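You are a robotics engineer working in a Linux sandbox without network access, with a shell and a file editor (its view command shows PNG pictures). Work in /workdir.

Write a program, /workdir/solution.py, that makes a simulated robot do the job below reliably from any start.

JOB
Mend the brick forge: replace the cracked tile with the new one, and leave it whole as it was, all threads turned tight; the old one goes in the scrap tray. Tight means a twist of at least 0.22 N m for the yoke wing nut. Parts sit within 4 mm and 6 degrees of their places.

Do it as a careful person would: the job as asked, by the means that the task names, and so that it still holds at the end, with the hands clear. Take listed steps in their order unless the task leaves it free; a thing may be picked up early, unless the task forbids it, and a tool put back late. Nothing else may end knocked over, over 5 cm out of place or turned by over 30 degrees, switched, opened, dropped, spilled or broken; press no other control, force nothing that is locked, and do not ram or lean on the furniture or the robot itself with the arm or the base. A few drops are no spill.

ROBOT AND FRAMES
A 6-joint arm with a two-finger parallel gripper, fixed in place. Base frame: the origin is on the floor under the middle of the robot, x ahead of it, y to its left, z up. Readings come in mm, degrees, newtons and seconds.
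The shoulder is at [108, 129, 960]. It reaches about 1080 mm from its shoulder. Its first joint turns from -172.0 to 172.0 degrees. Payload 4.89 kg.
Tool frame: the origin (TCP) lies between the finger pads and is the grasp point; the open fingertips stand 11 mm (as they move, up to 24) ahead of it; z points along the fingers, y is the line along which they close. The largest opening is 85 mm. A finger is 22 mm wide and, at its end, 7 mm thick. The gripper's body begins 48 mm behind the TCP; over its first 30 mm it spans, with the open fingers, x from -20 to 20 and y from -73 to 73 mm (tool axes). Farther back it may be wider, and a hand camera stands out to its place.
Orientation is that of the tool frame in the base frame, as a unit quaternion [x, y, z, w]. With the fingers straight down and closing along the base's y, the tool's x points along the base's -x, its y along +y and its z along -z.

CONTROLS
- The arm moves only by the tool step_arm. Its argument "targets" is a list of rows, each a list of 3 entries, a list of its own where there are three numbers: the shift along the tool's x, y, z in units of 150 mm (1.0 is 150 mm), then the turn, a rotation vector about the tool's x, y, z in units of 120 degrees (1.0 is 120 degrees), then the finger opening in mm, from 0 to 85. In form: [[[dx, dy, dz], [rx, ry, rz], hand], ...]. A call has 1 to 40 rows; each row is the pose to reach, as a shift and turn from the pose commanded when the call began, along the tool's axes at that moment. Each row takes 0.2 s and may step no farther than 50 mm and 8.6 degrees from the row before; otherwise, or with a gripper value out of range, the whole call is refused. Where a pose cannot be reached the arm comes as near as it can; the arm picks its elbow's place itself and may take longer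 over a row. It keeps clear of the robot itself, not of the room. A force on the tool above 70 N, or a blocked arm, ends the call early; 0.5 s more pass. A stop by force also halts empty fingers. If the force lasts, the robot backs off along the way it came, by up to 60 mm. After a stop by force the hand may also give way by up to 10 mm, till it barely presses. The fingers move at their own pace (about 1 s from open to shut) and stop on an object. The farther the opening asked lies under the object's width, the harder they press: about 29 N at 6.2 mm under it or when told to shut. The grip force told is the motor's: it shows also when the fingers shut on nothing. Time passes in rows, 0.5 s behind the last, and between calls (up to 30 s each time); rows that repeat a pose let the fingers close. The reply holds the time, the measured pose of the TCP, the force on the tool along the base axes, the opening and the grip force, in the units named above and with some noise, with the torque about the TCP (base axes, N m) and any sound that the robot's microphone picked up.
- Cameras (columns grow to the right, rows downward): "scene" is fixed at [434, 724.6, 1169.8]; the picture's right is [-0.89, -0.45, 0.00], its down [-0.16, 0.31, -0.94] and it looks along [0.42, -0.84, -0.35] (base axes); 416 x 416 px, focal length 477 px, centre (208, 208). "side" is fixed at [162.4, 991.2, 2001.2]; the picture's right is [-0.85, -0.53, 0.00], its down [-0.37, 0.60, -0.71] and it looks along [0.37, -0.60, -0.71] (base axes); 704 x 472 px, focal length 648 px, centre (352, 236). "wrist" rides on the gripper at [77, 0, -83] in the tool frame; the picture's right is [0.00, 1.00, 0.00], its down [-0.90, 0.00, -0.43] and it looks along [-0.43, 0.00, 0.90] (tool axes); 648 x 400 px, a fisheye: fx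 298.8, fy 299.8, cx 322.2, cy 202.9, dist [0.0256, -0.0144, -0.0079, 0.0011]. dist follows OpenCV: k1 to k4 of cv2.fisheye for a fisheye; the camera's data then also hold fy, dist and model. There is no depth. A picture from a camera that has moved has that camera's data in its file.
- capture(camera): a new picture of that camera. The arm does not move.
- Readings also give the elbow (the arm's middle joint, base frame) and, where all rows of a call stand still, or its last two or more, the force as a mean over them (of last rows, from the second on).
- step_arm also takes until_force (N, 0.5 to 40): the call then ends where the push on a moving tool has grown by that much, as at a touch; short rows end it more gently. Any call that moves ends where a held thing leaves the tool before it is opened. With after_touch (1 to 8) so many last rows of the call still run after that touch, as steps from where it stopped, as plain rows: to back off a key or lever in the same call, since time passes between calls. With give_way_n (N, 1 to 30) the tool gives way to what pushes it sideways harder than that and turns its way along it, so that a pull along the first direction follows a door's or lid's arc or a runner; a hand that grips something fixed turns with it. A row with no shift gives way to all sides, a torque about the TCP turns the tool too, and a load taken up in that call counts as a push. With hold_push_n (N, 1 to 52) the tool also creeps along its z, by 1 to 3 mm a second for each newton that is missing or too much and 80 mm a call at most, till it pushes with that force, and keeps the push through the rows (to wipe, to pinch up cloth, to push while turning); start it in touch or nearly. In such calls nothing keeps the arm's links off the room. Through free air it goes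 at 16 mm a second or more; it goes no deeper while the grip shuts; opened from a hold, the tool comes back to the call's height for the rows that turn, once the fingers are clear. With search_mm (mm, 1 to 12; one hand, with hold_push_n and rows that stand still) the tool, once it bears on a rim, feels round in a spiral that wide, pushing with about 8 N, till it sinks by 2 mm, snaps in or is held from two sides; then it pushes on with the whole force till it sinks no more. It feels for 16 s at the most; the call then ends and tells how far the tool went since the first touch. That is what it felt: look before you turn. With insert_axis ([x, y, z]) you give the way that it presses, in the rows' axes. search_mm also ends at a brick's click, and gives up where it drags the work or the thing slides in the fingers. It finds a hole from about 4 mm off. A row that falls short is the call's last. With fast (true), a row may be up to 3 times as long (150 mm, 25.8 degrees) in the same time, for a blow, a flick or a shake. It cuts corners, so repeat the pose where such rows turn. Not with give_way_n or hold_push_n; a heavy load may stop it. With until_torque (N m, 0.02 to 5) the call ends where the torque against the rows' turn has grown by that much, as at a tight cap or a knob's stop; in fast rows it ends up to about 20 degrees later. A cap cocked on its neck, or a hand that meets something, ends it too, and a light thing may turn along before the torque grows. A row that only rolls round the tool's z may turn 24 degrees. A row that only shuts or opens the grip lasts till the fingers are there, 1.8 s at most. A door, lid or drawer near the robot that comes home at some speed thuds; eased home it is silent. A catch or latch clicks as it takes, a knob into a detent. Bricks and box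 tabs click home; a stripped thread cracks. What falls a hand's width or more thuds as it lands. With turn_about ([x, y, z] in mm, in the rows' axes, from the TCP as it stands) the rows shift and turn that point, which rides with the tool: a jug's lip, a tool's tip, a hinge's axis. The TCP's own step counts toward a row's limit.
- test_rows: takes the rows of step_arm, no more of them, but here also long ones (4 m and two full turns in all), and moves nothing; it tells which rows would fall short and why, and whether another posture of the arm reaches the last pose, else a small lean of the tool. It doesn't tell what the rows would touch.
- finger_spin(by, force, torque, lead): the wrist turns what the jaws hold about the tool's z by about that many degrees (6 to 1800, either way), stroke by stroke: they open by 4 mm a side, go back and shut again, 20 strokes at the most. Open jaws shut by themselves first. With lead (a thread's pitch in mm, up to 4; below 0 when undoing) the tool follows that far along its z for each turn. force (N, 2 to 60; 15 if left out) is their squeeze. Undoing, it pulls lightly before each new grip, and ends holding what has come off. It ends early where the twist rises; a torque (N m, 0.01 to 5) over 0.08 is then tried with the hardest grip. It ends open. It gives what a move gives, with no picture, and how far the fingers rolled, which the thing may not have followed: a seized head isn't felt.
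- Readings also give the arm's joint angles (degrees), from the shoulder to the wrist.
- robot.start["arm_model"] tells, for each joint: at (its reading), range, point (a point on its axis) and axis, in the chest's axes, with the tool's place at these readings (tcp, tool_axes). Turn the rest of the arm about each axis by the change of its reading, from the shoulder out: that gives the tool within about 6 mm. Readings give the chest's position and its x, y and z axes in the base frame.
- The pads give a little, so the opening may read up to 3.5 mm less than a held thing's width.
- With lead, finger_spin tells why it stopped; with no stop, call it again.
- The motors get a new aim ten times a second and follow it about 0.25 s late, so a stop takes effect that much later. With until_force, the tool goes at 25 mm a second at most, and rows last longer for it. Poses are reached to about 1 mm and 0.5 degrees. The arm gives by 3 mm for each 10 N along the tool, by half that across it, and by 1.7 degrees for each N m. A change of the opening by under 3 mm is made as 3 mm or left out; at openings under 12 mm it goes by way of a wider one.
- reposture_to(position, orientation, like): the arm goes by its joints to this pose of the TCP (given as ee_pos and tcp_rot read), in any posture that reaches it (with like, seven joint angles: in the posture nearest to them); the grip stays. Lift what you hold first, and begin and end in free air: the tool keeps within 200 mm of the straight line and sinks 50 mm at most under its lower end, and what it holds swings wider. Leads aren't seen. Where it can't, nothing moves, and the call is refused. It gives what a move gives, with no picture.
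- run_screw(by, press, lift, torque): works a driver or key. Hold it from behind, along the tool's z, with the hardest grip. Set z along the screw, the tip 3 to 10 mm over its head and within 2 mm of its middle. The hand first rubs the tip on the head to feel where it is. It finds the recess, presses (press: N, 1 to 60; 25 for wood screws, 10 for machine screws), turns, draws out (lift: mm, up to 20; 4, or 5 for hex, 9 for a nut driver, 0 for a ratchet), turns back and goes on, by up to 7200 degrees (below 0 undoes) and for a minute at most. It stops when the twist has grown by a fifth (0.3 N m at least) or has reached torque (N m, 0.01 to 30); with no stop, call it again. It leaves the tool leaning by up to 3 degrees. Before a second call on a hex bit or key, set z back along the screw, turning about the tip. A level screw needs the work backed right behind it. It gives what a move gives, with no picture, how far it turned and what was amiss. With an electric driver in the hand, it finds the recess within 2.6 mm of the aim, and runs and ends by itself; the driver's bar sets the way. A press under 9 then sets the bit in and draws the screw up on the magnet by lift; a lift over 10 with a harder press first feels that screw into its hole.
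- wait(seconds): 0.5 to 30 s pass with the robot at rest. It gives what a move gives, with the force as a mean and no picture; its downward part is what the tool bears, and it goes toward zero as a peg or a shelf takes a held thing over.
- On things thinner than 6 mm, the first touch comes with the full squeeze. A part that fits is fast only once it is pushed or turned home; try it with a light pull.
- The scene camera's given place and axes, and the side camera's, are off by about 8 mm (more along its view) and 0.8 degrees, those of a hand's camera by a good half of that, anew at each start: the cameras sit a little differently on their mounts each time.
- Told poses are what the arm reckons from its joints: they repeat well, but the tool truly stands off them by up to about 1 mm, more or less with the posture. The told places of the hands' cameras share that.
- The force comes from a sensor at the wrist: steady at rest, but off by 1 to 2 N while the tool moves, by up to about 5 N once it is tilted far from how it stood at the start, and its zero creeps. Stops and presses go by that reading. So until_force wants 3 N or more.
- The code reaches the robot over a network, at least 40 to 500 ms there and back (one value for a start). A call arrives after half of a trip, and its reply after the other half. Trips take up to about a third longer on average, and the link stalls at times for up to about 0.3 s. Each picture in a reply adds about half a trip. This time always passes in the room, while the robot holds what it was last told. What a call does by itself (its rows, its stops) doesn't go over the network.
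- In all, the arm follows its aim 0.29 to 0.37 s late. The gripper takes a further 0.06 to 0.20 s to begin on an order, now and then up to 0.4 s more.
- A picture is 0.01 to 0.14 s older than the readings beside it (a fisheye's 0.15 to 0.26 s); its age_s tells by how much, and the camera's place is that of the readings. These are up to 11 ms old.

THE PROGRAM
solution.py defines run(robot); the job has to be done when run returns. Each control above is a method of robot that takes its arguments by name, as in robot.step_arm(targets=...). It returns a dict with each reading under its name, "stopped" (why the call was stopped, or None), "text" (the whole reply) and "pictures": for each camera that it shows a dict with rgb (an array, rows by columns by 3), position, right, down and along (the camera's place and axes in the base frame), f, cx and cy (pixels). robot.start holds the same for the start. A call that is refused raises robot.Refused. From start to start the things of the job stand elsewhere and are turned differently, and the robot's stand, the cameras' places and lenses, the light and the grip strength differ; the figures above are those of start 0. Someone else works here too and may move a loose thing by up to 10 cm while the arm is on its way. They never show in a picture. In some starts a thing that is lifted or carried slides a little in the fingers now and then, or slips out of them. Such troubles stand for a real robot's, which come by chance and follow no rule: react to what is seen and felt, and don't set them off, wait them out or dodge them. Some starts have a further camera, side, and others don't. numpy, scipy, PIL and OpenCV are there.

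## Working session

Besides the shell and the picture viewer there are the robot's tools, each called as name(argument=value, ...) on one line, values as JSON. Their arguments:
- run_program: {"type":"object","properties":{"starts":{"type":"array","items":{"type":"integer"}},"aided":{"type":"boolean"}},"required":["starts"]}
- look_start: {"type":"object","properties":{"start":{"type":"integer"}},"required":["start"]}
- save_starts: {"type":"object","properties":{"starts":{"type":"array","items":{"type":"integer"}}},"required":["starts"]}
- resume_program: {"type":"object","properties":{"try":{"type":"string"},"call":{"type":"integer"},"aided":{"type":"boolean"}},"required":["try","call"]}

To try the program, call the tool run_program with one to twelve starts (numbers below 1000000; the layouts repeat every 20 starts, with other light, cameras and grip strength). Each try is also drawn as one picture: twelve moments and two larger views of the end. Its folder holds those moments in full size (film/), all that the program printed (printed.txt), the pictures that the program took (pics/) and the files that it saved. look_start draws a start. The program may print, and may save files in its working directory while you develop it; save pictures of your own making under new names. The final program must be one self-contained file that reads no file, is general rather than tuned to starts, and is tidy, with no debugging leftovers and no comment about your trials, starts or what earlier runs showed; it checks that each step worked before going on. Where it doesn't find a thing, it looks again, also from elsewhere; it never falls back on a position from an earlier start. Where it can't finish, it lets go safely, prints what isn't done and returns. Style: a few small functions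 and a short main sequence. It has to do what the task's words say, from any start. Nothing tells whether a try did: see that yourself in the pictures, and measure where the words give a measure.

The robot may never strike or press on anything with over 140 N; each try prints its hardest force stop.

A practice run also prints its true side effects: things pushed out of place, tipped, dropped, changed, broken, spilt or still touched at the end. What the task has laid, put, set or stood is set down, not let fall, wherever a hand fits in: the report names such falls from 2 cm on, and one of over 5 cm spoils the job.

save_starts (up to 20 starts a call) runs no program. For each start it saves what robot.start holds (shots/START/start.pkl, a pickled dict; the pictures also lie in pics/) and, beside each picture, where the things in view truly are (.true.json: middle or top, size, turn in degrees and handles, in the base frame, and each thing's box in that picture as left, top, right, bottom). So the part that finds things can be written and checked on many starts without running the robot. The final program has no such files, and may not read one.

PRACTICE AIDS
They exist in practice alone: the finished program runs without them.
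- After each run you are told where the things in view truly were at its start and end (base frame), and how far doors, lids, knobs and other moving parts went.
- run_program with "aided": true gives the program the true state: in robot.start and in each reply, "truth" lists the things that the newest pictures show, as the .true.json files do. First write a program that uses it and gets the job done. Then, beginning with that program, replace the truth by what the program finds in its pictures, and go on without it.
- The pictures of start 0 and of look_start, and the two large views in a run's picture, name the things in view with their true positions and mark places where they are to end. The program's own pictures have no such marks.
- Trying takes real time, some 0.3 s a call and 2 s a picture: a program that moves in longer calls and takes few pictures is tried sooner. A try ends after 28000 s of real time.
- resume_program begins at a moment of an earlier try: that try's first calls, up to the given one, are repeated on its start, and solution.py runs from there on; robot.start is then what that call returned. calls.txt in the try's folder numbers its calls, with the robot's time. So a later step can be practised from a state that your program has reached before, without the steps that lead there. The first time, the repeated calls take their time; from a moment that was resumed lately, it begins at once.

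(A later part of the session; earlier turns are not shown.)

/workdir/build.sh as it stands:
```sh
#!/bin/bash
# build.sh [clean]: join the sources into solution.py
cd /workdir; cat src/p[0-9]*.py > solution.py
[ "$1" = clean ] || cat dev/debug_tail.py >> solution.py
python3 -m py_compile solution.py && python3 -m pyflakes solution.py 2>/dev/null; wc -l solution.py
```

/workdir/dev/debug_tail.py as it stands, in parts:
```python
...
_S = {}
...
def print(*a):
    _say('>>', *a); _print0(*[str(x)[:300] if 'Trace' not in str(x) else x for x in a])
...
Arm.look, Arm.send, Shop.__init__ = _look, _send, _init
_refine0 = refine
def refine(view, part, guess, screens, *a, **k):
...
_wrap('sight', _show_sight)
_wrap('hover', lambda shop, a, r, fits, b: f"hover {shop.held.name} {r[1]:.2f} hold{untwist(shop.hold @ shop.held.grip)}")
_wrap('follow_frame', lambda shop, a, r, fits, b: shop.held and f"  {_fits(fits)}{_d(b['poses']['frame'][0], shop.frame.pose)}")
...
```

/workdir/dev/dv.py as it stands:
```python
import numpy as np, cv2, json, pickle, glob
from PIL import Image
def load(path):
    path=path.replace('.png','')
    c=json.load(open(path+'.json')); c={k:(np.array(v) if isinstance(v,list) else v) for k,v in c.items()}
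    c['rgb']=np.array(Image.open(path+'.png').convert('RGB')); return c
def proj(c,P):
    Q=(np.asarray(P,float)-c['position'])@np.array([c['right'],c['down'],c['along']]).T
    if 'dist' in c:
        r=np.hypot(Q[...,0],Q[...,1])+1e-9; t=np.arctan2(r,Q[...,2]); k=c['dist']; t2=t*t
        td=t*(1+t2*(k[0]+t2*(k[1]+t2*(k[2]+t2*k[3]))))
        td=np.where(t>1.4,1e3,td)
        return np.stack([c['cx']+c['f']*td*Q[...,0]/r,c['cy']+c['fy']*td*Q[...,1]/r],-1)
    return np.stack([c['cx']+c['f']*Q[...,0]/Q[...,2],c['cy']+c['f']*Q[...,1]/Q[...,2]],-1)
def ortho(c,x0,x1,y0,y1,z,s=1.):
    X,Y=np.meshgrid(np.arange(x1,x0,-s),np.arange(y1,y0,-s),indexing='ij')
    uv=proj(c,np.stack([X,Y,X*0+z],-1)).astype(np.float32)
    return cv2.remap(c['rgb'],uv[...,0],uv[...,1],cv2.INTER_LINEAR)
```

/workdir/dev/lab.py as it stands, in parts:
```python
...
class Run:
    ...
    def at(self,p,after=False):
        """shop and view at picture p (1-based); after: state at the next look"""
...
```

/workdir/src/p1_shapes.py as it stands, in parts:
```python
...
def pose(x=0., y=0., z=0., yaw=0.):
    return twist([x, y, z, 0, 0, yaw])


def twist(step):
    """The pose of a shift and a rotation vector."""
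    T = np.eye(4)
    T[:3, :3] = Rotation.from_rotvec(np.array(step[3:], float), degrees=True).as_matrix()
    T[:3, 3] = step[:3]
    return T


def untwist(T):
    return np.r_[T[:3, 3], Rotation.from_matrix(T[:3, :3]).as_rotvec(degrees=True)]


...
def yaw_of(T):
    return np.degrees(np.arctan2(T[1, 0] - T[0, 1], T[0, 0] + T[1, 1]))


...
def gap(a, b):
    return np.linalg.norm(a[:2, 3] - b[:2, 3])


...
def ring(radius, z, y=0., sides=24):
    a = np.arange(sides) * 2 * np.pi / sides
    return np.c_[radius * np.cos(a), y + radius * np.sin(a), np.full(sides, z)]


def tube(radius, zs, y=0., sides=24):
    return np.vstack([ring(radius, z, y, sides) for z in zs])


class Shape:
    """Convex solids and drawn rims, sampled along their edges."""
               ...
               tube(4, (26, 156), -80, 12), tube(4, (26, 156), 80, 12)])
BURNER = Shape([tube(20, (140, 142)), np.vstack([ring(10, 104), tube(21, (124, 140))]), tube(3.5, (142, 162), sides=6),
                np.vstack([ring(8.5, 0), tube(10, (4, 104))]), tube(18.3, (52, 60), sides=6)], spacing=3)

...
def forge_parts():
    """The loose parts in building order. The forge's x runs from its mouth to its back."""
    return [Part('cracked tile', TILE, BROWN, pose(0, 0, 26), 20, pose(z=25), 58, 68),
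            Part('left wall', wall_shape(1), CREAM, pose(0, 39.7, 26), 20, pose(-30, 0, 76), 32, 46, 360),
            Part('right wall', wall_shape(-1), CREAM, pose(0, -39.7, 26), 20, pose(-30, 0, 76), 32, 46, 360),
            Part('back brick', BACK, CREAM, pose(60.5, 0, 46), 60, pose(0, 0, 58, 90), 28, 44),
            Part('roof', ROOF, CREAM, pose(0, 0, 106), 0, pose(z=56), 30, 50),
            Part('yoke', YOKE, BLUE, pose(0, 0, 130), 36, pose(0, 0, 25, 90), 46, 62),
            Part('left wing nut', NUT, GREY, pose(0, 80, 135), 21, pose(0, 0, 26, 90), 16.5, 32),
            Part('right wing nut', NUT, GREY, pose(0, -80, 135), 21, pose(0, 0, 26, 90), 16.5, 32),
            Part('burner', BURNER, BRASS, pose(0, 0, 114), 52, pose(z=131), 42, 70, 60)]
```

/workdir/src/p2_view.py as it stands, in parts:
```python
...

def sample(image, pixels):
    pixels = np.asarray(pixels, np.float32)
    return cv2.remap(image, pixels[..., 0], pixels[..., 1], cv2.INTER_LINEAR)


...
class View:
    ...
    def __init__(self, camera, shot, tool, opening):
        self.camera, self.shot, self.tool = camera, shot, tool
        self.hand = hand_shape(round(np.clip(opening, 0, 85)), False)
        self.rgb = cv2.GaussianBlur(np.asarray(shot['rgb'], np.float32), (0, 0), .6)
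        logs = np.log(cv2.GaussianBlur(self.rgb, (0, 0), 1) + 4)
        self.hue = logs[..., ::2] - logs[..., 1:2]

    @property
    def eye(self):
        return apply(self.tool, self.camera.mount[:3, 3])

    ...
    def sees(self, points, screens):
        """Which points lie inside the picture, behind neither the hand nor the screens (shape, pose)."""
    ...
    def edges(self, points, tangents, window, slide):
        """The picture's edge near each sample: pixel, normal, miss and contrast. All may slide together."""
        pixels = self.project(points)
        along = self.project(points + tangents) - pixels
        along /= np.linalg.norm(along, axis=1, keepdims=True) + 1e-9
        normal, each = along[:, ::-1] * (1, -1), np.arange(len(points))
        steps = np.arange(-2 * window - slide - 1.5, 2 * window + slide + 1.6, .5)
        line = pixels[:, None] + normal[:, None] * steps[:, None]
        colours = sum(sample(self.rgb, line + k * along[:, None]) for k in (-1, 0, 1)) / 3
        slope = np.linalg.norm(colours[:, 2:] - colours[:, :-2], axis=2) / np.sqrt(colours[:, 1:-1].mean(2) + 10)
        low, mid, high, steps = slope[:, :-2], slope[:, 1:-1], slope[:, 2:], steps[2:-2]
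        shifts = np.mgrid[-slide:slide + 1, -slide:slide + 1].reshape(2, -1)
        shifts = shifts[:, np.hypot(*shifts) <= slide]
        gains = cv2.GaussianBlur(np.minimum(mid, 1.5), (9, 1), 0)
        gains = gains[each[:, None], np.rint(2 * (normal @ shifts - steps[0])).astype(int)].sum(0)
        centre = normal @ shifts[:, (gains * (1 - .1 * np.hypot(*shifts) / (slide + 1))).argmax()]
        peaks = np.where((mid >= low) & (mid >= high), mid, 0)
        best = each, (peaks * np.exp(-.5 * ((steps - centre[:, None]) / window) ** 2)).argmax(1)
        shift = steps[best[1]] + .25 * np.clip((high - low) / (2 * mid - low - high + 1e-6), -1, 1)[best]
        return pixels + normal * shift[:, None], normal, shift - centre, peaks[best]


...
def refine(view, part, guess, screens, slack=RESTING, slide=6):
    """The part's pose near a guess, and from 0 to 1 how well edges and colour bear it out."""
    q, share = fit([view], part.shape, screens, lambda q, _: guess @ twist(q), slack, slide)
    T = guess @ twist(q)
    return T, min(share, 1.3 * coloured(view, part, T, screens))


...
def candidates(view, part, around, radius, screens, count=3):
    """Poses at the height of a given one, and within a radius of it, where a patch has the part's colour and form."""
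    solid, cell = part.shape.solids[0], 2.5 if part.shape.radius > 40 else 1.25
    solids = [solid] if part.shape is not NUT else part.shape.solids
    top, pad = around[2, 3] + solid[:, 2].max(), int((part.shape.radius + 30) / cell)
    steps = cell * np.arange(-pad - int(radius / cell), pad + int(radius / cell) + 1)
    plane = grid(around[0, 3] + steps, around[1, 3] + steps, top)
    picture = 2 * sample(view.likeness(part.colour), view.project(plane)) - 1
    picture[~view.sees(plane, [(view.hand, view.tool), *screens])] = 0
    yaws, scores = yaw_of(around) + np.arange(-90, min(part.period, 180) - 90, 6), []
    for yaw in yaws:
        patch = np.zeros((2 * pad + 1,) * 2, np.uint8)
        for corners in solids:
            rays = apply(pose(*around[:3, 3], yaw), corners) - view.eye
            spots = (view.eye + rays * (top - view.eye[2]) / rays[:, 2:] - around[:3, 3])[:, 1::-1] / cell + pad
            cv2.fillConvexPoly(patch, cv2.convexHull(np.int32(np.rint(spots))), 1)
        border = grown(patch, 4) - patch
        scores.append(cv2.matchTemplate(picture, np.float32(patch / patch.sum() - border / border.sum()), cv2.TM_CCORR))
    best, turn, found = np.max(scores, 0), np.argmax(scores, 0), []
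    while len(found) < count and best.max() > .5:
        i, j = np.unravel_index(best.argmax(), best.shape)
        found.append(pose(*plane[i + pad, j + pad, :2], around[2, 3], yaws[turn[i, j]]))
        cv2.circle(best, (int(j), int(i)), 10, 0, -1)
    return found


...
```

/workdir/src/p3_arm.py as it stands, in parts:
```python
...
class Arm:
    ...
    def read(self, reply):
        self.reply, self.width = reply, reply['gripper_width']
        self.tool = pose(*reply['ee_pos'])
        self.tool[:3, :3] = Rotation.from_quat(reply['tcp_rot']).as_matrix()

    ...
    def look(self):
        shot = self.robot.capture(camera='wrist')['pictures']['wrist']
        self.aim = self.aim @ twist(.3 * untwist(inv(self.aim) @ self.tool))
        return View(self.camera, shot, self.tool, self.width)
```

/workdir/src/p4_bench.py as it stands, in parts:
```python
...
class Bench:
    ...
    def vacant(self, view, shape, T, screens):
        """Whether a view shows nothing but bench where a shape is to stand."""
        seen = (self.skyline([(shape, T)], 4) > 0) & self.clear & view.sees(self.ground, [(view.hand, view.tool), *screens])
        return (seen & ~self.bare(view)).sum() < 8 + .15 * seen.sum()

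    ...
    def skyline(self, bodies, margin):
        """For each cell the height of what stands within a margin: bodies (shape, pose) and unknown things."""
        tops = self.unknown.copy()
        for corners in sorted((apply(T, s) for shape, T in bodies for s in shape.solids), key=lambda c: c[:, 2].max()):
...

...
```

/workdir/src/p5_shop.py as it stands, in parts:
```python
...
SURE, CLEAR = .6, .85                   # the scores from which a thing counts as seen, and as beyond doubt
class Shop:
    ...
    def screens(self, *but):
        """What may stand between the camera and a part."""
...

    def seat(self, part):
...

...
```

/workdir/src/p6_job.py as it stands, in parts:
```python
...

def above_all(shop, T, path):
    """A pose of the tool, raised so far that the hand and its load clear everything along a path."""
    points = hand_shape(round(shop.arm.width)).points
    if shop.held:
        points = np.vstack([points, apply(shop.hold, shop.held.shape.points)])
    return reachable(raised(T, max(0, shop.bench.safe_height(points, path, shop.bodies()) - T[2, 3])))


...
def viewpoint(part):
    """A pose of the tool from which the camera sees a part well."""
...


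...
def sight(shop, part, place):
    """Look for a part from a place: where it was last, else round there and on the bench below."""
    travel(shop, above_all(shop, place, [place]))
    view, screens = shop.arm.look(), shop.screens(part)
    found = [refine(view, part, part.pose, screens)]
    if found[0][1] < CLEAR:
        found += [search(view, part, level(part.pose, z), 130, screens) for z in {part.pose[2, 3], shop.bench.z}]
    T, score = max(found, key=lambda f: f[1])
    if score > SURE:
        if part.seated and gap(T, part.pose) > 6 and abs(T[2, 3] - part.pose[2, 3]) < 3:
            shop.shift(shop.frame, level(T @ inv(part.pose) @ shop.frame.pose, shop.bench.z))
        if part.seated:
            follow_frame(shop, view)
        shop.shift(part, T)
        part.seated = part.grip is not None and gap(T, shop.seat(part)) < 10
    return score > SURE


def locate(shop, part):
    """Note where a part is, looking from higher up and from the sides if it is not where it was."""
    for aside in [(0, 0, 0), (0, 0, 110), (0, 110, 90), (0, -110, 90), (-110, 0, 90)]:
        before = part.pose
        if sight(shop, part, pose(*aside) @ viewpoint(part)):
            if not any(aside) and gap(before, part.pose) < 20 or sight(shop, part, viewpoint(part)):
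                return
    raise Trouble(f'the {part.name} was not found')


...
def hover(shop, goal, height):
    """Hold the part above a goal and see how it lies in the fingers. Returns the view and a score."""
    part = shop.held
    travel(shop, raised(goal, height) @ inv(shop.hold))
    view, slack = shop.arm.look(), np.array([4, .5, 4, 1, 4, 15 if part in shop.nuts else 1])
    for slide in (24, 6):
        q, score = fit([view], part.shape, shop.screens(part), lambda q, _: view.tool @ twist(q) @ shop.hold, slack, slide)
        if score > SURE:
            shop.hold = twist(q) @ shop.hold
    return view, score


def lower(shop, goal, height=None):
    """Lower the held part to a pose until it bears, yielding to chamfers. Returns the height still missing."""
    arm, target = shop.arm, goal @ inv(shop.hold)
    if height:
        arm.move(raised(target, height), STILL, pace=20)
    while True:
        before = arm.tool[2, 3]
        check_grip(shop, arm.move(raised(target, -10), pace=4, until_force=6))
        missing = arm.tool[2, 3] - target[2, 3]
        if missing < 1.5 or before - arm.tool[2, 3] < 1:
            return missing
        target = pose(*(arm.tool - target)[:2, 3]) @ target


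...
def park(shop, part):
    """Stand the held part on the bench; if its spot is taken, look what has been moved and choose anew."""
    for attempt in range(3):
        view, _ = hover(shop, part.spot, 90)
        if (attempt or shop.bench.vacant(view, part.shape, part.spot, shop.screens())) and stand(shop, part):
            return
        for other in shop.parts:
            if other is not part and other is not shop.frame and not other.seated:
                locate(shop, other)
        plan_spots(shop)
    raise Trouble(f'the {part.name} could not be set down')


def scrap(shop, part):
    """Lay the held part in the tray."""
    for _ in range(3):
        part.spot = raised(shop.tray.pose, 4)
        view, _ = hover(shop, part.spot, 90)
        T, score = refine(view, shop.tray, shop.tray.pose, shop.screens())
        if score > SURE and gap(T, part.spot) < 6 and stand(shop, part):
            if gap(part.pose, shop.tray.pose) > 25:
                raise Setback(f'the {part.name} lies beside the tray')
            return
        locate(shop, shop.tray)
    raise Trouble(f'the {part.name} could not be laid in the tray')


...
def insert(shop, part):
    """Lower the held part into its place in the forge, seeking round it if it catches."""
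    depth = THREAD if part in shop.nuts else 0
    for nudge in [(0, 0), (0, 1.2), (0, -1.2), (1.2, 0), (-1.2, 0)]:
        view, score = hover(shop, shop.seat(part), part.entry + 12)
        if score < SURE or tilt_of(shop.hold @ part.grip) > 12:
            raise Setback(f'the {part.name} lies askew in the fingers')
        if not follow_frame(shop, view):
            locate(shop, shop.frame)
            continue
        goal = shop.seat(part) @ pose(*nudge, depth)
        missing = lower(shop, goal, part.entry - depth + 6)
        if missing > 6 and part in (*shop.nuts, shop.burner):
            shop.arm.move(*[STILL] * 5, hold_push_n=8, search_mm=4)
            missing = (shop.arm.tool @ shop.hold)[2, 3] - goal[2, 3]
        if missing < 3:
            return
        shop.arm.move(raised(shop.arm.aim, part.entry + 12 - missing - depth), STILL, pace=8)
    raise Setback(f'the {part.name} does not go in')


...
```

View /tmp/a.png

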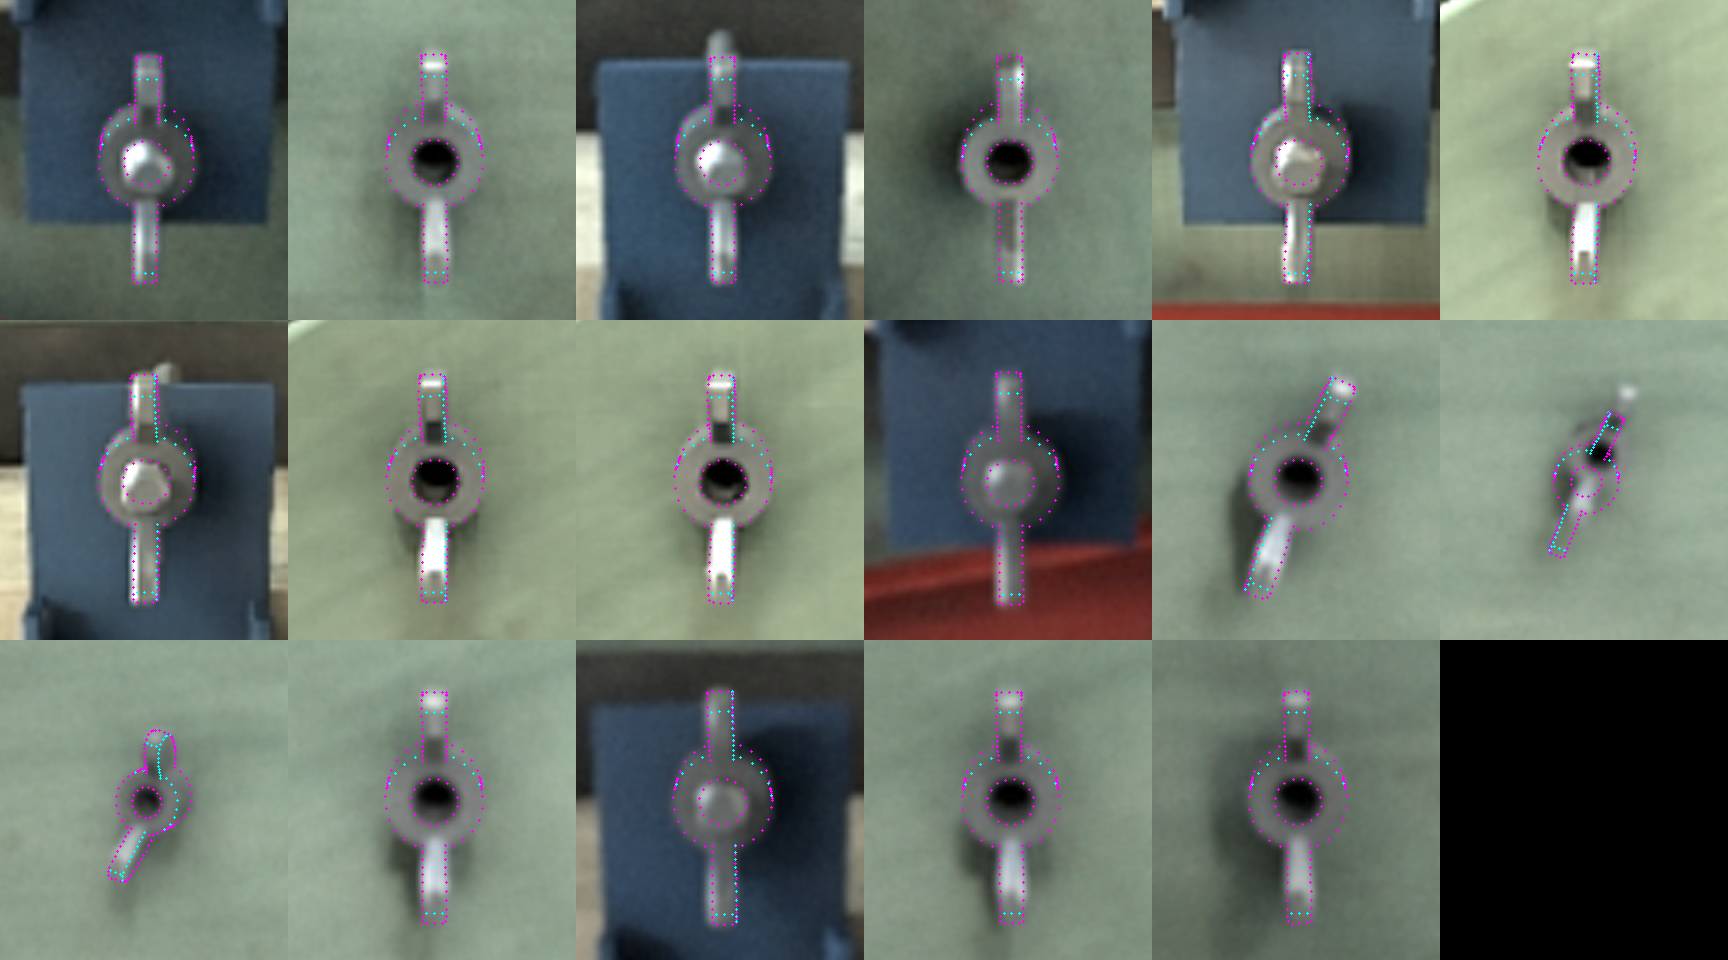

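```bash
cd /workdir; python3 - <<'EOF'
s=open('src/p2_view.py').read()
s=s.replace("""        self.hue = logs[..., ::2] - logs[..., 1:2]
""","""        self.hue = logs[..., ::2] - logs[..., 1:2]
        self.tones = np.dstack([self.rgb, self.rgb @ np.float32([-1, 2, -1]) * CHROMA])
""").replace("sum(sample(self.rgb, line","sum(sample(self.tones, line").replace("np.sqrt(colours[:, 1:-1].mean(2) + 10)","np.sqrt(colours[:, 1:-1, :3].mean(2) + 10)")
s=s.replace("def sample(image","CHROMA = 1.5\n\n\ndef sample(image")
s=s.replace("np.arange(-90, min(part.period, 180) - 90, 6)","np.arange(0, min(part.period, 180), 6)")
open('src/p2_view.py','w').write(s)
s=open('src/p1_shapes.py').read()
s=s.replace("""BURNER = Shape([tube(20, (140, 142)), np.vstack([ring(10, 104), tube(21, (124, 140))]), tube(3.5, (142, 162), sides=6),
                np.vstack([ring(8.5, 0), tube(10, (4, 104))]), tube(18.3, (52, 60), sides=6)], spacing=3)""","""BURNER = Shape([tube(20, (140, 142)), np.vstack([ring(10, 104), tube(21, (124, 140))]), tube(18.3, (52, 60), sides=6),
                np.vstack([ring(8.5, 0), tube(10, (4, 104))]), tube(3.8, (142, 162.5), sides=6)], spacing=3)""")
s=s.replace("42, 70, 60)]","42, 70, 6)]")
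open('src/p1_shapes.py','w').write(s)
EOF
cd dev; cat > t15.py <<'EOF'
from lab import *
import lab
res={}
for name in ['013_start0','013_start4','013_start7']:
    r=Run(name); by={}
    for p,n,g,T,s in r.L['fits']: by.setdefault(p,[]).append((n,g,T,s))
    for p,fs in by.items():
        if p<7 or p>31: continue
        for K in (0,1,1.5,2.5):
            lab.CHROMA=K; shop,v=r.at(p)
            for n,g,T,s in fs:
                part=shop.P[n]; ok=gap(T,part.pose)<2 and abs(T[2,3]-part.pose[2,3])<2
                T2,s2=refine(v,part,T,shop.screens(part))
                if s>.05: res.setdefault((n.split()[-1],ok,part.seated),{}).setdefault(K,[]).append(s2)
for k in sorted(res): print(k,len(res[k][0]),*[f"K{K}{np.percentile(v,[0,50,100])}" for K,v in res[k].items()])
EOF
python3 t15.py
```

```text
('burner', np.False_, False) 10 K0[0.24 0.32 0.36] K1[0.23 0.31 0.37] K1.5[0.24 0.31 0.37] K2.5[0.23 0.27 0.35]
('burner', np.False_, True) 9 K0[0.32 0.43 0.48] K1[0.32 0.42 0.47] K1.5[0.32 0.43 0.49] K2.5[0.37 0.44 0.54]
('burner', np.True_, False) 33 K0[0.67 0.77 0.85] K1[0.67 0.77 0.87] K1.5[0.67 0.78 0.87] K2.5[0.68 0.79 0.87]
('burner', np.True_, True) 12 K0[0.71 0.81 0.86] K1[0.68 0.81 0.86] K1.5[0.65 0.82 0.87] K2.5[0.62 0.8  0.86]
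('frame', np.True_, False) 12 K0[0.78 0.93 0.99] K1[0.79 0.93 0.99] K1.5[0.81 0.94 0.99] K2.5[0.8  0.93 0.99]
('nut', np.False_, False) 26 K0[0.29 0.37 0.81] K1[0.27 0.37 0.91] K1.5[0.3  0.36 0.94] K2.5[0.34 0.4  0.97]
('nut', np.False_, True) 7 K0[0.16 0.41 0.45] K1[0.16 0.42 0.45] K1.5[0.17 0.46 0.47] K2.5[0.19 0.46 0.5 ]
('nut', np.True_, False) 17 K0[0.61 0.69 0.83] K1[0.79 0.86 0.92] K1.5[0.84 0.91 0.93] K2.5[0.86 0.93 0.95]
('nut', np.True_, True) 8 K0[0.78 0.87 0.94] K1[0.79 0.87 0.95] K1.5[0.79 0.86 0.95] K2.5[0.78 0.86 0.95]
('tile', np.False_, False) 1 K0[0.96 0.96 0.96] K1[0.96 0.96 0.96] K1.5[0.96 0.96 0.96] K2.5[0.97 0.97 0.97]
('tile', np.True_, False) 9 K0[0.98 1.   1.  ] K1[0.98 1.   1.  ] K1.5[0.98 1.   1.  ] K2.5[0.98 1.   1.  ]
('tray', np.True_, False) 10 K0[0.77 0.96 1.  ] K1[0.77 0.98 1.  ] K1.5[0.77 0.97 0.99] K2.5[0.61 0.97 1.  ]
('yoke', np.False_, True) 2 K0[0.52 0.56 0.6 ] K1[0.55 0.57 0.6 ] K1.5[0.56 0.58 0.61] K2.5[0.54 0.59 0.65]
('yoke', np.True_, True) 7 K0[0.83 0.85 0.88] K1[0.83 0.84 0.88] K1.5[0.82 0.84 0.88] K2.5[0.83 0.84 0.88]
```

```bash
cd /workdir; python3 - <<'EOF'
s=open('src/p2_view.py').read()
s=s.replace("CHROMA = 1.5\n\n\n","").replace("np.float32([-1, 2, -1]) * CHROMA])","np.float32([-1.5, 3, -1.5])])      # grey on green stands out")
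open('src/p2_view.py','w').write(s)

s=open('src/p4_bench.py').read()
s=s.replace("""        seen = (self.skyline([(shape, T)], 4) > 0) & self.clear & view.sees(self.ground, [(view.hand, view.tool), *screens])
""","""        under = self.skyline([(shape, T)], 4) > self.skyline([], 4)
        seen = under & view.sees(self.ground, [(view.hand, view.tool), *screens])
""")
open('src/p4_bench.py','w').write(s)

s=open('src/p6_job.py').read()
s=s.replace('''def above_all(''','''ASIDES = [(0, 0, 0), (0, 0, 110), (0, 110, 90), (0, -110, 90), (-110, 0, 90)]


def above_all(''')
s=s.replace("for aside in [(0, 0, 0), (0, 0, 110), (0, 110, 90), (0, -110, 90), (-110, 0, 90)]:","for aside in ASIDES:")
s=s.replace("    T, score = max(found, key=lambda f: f[1])\n    if score > SURE:\n        if part.seated and","    T, score = max(found, key=lambda f: f[1] + .08 * (f is found[0]))\n    if score > SURE:\n        if part.seated and")
a=s.index("    view, slack = shop.arm.look()"); b=s.index("def lower")
s=s[:a]+'''    view, found = shop.arm.look(), []
    for turn in (0, -20, 20) if part in shop.nuts else (0,):
        guess = shop.hold @ pose(yaw=turn)
        for slack, slide, doubt in [((.7, .4, .7, .5, .5, 3), 4, 0), ((4, .4, 4, 1, 3, 3), 24, .12)]:
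            q, score = fit([view], part.shape, shop.screens(part), lambda q, _: view.tool @ twist(q) @ guess, slack, slide)
            found.append((twist(q) @ guess, score - doubt))
    hold, score = max(found, key=lambda f: f[1])
    if score > .4:
        shop.hold = hold
    return view, score > .4


'''+s[b:]
s=s.replace("Returns the view and a score.","Returns the view and whether it showed.")
s=s.replace("""        view, score = hover(shop, shop.seat(part), part.entry + 12)
        if score < SURE or""","""        view, seen = hover(shop, shop.seat(part), part.entry + 12)
        if not seen or""")
s=s.replace("""                locate(shop, other)
""","""                any(sight(shop, other, pose(*aside) @ viewpoint(other)) for aside in ASIDES[::-1])
""")
s=s.replace("""        locate(shop, shop.tray)
    raise""","""        any(sight(shop, shop.tray, pose(*aside) @ viewpoint(shop.tray)) for aside in ASIDES[::-1])
    raise""")
s=s.replace("if missing < 3:","if missing < 4:")
open('src/p6_job.py','w').write(s)
s=open('dev/debug_tail.py').read()
s=s.replace('''f"hover {shop.held.name} {r[1]:.2f} hold''','''f"hover {shop.held.name} {np.array(_S['scores']) * 100} hold''')
s=s.replace("_refine0 = refine","""_fit0, _hover0 = fit, hover
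def fit(*a, **k):
    r = _fit0(*a, **k); _S.setdefault('scores', []).append(round(r[1], 2)); return r
def hover(*a):
    _S['scores'] = []; return _hover0(*a)
_refine0 = refine""")
open('dev/debug_tail.py','w').write(s)
EOF
./build.sh; cd dev; cat > t16.py <<'EOF'
from lab import *
import lab
for name in ['013_start0','013_start4','013_start7']:
    r=Run(name); seen=set()
    for p,l in enumerate(r.L['looks'],1):
        if l['held'] and l['held'] not in seen:
            seen.add(l['held']); shop,v=r.at(p); part=shop.held
            if part is shop.burner: shop.hold=shop.hold@pose(yaw=yaw_of(shop.seat(part))-yaw_of(part.pose))
            lab.travel=lambda *a:None; shop.arm.look=lambda:v
            _,ok=hover(shop,np.eye(4),0)
            print(name,p,part.name,ok,untwist(shop.hold@part.grip),shop.bench.vacant(v,part.shape,part.spot,shop.screens()))
EOF
python3 t16.py
```

```text
1066 solution.py
013_start0 8 burner True [ -0.67   0.2   -0.71   0.39  -0.72 -26.71] True
013_start0 14 right wing nut True [-0.4   0.16 -0.48 -0.1  -0.3  -0.25] True
013_start0 21 left wing nut True [-0.62  0.4  -0.89  0.13 -0.24  0.08] True
013_start0 24 yoke True [-0.42  0.2  -1.49  0.07  0.17 -0.04] True
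013_start4 8 burner True [-0.36 -0.38 -0.35 -0.08  0.04 21.16] True
013_start4 14 right wing nut True [-0.13 -0.68 -0.16  0.03 -0.14 -0.19] True
013_start4 21 left wing nut True [-0.04 -0.48 -0.4   0.27 -0.06  2.62] True
013_start4 29 yoke True [-0.27 -0.42  0.09  0.2   0.03 -0.05] True
013_start7 8 burner True [-0.51 -0.56 -0.23 -0.18 -0.29 28.24] True
013_start7 14 right wing nut True [-0.01 -0.67 -0.34  0.15  0.37 22.9 ] True
013_start7 24 left wing nut True [ 0.48 -0.61 -1.63  0.21  0.09 -4.75] True
013_start7 32 yoke True [ 0.02 -0.65  0.59 -0.31  0.04 -0.21] True
```

run_program(starts=[0,4,7,3], aided=true)

```text
start 0: the program ran to its end; ended at 622 s after 282 calls; force stops 0; side effects: none; picture: runs/014_start0/film.png
truly, at the start (base frame, mm): brick forge frame middle [807.0, 39.0, 818.0], turned -67.0 degrees; new tile middle [720.0, 271.0, 750.0], turned -66.0 degrees; stepped wall brick middle [838.0, 10.0, 806.0], turned -67.0 degrees; stepped wall brick middle [807.0, 82.0, 806.0], turned 113.0 degrees; roof brick middle [823.0, 46.0, 876.0], turned -67.0 degrees; clamp yoke middle [823.0, 46.0, 879.0], turned -67.0 degrees; gas burner tube middle [823.0, 46.0, 935.0], turned -67.0 degrees; yoke wing nut middle [791.0, 120.0, 886.0], turned -67.0 degrees; yoke wing nut middle [854.0, -28.0, 886.0], turned -67.0 degrees; cracked tile middle [823.0, 46.0, 776.0], turned -67.0 degrees; scrap tray top [810.0, -185.0, 744.0], turned -90.0 degrees
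truly, at the end (base frame, mm): brick forge frame middle [807.0, 39.0, 818.0], turned -67.0 degrees; new tile middle [720.0, 271.0, 750.0], turned -66.0 degrees; stepped wall brick middle [951.0, -120.0, 780.0], turned -165.0 degrees; stepped wall brick middle [718.0, 165.0, 780.0], turned 104.0 degrees; back brick middle [934.0, 149.0, 769.0], turned -15.0 degrees; roof brick middle [902.0, 261.0, 770.0], turned -105.0 degrees; clamp yoke middle [647.0, -80.0, 749.0], turned -90.0 degrees; gas burner tube middle [653.0, 70.0, 821.0], turned -89.0 degrees; yoke wing nut middle [735.0, -91.0, 751.0], turned 61.0 degrees; yoke wing nut middle [661.0, -218.0, 751.0], turned 1.0 degrees; cracked tile middle [809.0, -186.0, 754.0], turned -90.0 degrees; scrap tray top [810.0, -185.0, 744.0], turned -90.0 degrees
Stopped: the cracked tile was not found. Not done: scrap the cracked tile, install the new tile, install the left wall, install the right wall, install the back brick, install the roof, install the yoke, install the left wing nut, install the right wing nut, install the burner

start 4: the program ran to its end; ended at 775 s after 345 calls; force stops 0; side effects: none; picture: runs/014_start4/film.png
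truly, at the start (base frame, mm): brick forge frame middle [798.0, 31.0, 818.0], turned -90.0 degrees; new tile middle [876.0, 285.0, 750.0], turned -22.0 degrees; stepped wall brick middle [815.0, -8.0, 806.0], turned -90.0 degrees; stepped wall brick middle [815.0, 70.0, 806.0], turned 90.0 degrees; roof brick middle [815.0, 31.0, 876.0], turned -90.0 degrees; clamp yoke middle [815.0, 31.0, 879.0], turned -90.0 degrees; gas burner tube middle [815.0, 31.0, 935.0], turned -90.0 degrees; yoke wing nut middle [816.0, 111.0, 886.0], turned -90.0 degrees; yoke wing nut middle [815.0, -49.0, 886.0], turned -90.0 degrees; cracked tile middle [815.0, 31.0, 776.0], turned -90.0 degrees; scrap tray top [760.0, -185.0, 744.0], turned -90.0 degrees; coarse slip stone middle [615.0, 505.0, 746.0], turned 0.0 degrees; brass wire brush middle [674.0, 415.0, 746.0], turned -180.0 degrees
truly, at the end (base frame, mm): brick forge frame middle [798.0, 31.0, 818.0], turned -90.0 degrees; new tile middle [815.0, 31.0, 776.0], turned -90.0 degrees; stepped wall brick middle [818.0, -8.0, 812.0], turned -90.0 degrees; stepped wall brick middle [815.0, 71.0, 806.0], turned 90.0 degrees; back brick middle [600.0, 184.0, 769.0], turned -91.0 degrees; roof brick middle [720.0, 214.0, 770.0], turned -90.0 degrees; clamp yoke middle [616.0, 31.0, 749.0], turned -90.0 degrees; gas burner tube middle [783.0, 383.0, 821.0], turned -92.0 degrees; yoke wing nut middle [895.0, 175.0, 751.0], turned -180.0 degrees; yoke wing nut middle [679.0, -58.0, 751.0], turned 46.0 degrees; cracked tile middle [760.0, -186.0, 754.0], turned -90.0 degrees; scrap tray top [760.0, -185.0, 744.0], turned -90.0 degrees; scrap tray middle [760.0, -185.0, 755.0], turned -90.0 degrees
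Stopped: the right wall was not found. Not done: install the right wall, install the back brick, install the roof, install the yoke, install the left wing nut, install the right wing nut, install the burner

start 7: the program ran to its end; ended at 712 s after 299 calls; force stops 0; side effects: none; picture: runs/014_start7/film.png
truly, at the start (base frame, mm): brick forge frame middle [720.0, 1.0, 818.0], turned -101.0 degrees; new tile middle [697.0, 280.0, 750.0], turned -56.0 degrees; stepped wall brick middle [730.0, -41.0, 806.0], turned -101.0 degrees; stepped wall brick middle [745.0, 36.0, 806.0], turned 79.0 degrees; roof brick middle [738.0, -2.0, 876.0], turned -101.0 degrees; clamp yoke middle [738.0, -2.0, 879.0], turned -101.0 degrees; gas burner tube middle [737.0, -2.0, 935.0], turned -101.0 degrees; yoke wing nut middle [753.0, 76.0, 886.0], turned -101.0 degrees; yoke wing nut middle [723.0, -81.0, 886.0], turned -101.0 degrees; cracked tile middle [738.0, -2.0, 776.0], turned -101.0 degrees; scrap tray top [660.0, -185.0, 744.0], turned -90.0 degrees; brass wire brush middle [574.0, 415.0, 746.0], turned -180.0 degrees; fine bench stone middle [560.0, 505.0, 761.0], turned -90.0 degrees; coarse slip stone middle [515.0, 505.0, 746.0], turned 0.0 degrees; polishing paste pot middle [705.0, 415.0, 764.0], turned -90.0 degrees; honing oil bottle middle [790.0, 415.0, 790.0], turned -90.0 degrees
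truly, at the end (base frame, mm): brick forge frame middle [720.0, 1.0, 818.0], turned -101.0 degrees; new tile middle [697.0, 280.0, 750.0], turned -56.0 degrees; stepped wall brick middle [730.0, -41.0, 806.0], turned -101.0 degrees; stepped wall brick middle [744.0, 35.0, 806.0], turned 80.0 degrees; back brick middle [797.0, -15.0, 815.0], turned -101.0 degrees; roof brick middle [545.0, 301.0, 770.0], turned -15.0 degrees; clamp yoke middle [778.0, 213.0, 749.0], turned 45.0 degrees; gas burner tube middle [514.0, -99.0, 821.0], turned -98.0 degrees; yoke wing nut middle [817.0, 133.0, 751.0], turned -179.0 degrees; yoke wing nut middle [546.0, 176.0, 751.0], turned -56.0 degrees; cracked tile middle [738.0, -4.0, 776.0], turned -101.0 degrees; scrap tray top [660.0, -185.0, 744.0], turned -90.0 degrees; scrap tray middle [660.0, -185.0, 755.0], turned -90.0 degrees
Trying again: the right wing nut is not in the fingers.
Trying again: the fingers met something on their way to the back brick.
Trying again: the fingers met something on their way to the back brick.
Trying again: the fingers met something on their way to the back brick.
Trying again: the fingers met something on their way to the back brick.
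Trying again: the fingers met something on their way to the back brick.
Stopped: the back brick could not be moved. Not done: park the back brick, park the right wall, park the left wall, scrap the cracked tile, install the new tile, install the left wall, install the right wall, install the back brick, install the roof, install the yoke, install the left wing nut, install the right wing nut, install the burner

start 3: the program ran to its end; ended at 818 s after 389 calls; force stops 0; side effects: none; picture: runs/014_start3/film.png
truly, at the start (base frame, mm): brick forge frame middle [793.0, -20.0, 818.0], turned -76.0 degrees; new tile middle [761.0, 174.0, 750.0], turned -98.0 degrees; stepped wall brick middle [819.0, -53.0, 806.0], turned -76.0 degrees; stepped wall brick middle [801.0, 22.0, 806.0], turned 104.0 degrees; roof brick middle [810.0, -15.0, 876.0], turned -76.0 degrees; clamp yoke middle [810.0, -15.0, 879.0], turned -76.0 degrees; gas burner tube middle [810.0, -15.0, 935.0], turned -76.0 degrees; yoke wing nut middle [791.0, 62.0, 886.0], turned -76.0 degrees; yoke wing nut middle [829.0, -93.0, 886.0], turned -76.0 degrees; cracked tile middle [810.0, -15.0, 776.0], turned -76.0 degrees; scrap tray top [810.0, -285.0, 744.0], turned -90.0 degrees
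truly, at the end (base frame, mm): brick forge frame middle [793.0, -20.0, 818.0], turned -76.0 degrees; new tile middle [810.0, -15.0, 776.0], turned -76.0 degrees; stepped wall brick middle [822.0, -53.0, 812.0], turned -76.0 degrees; stepped wall brick middle [800.0, 23.0, 806.0], turned 104.0 degrees; back brick middle [666.0, -102.0, 769.0], turned -15.0 degrees; roof brick middle [930.0, 153.0, 770.0], turned -105.0 degrees; clamp yoke middle [722.0, -167.0, 749.0], turned 0.0 degrees; gas burner tube middle [873.0, -134.0, 821.0], turned -105.0 degrees; yoke wing nut middle [673.0, -231.0, 751.0], turned 1.0 degrees; yoke wing nut middle [810.0, 233.0, 751.0], turned 60.0 degrees; cracked tile middle [810.0, -285.0, 754.0], turned -89.0 degrees; scrap tray top [810.0, -285.0, 744.0], turned -90.0 degrees
Trying again: the right wall does not sit in its place.
Stopped: the right wall was not found. Not done: install the right wall, install the back brick, install the roof, install the yoke, install the left wing nut, install the right wing nut, install the burner
```

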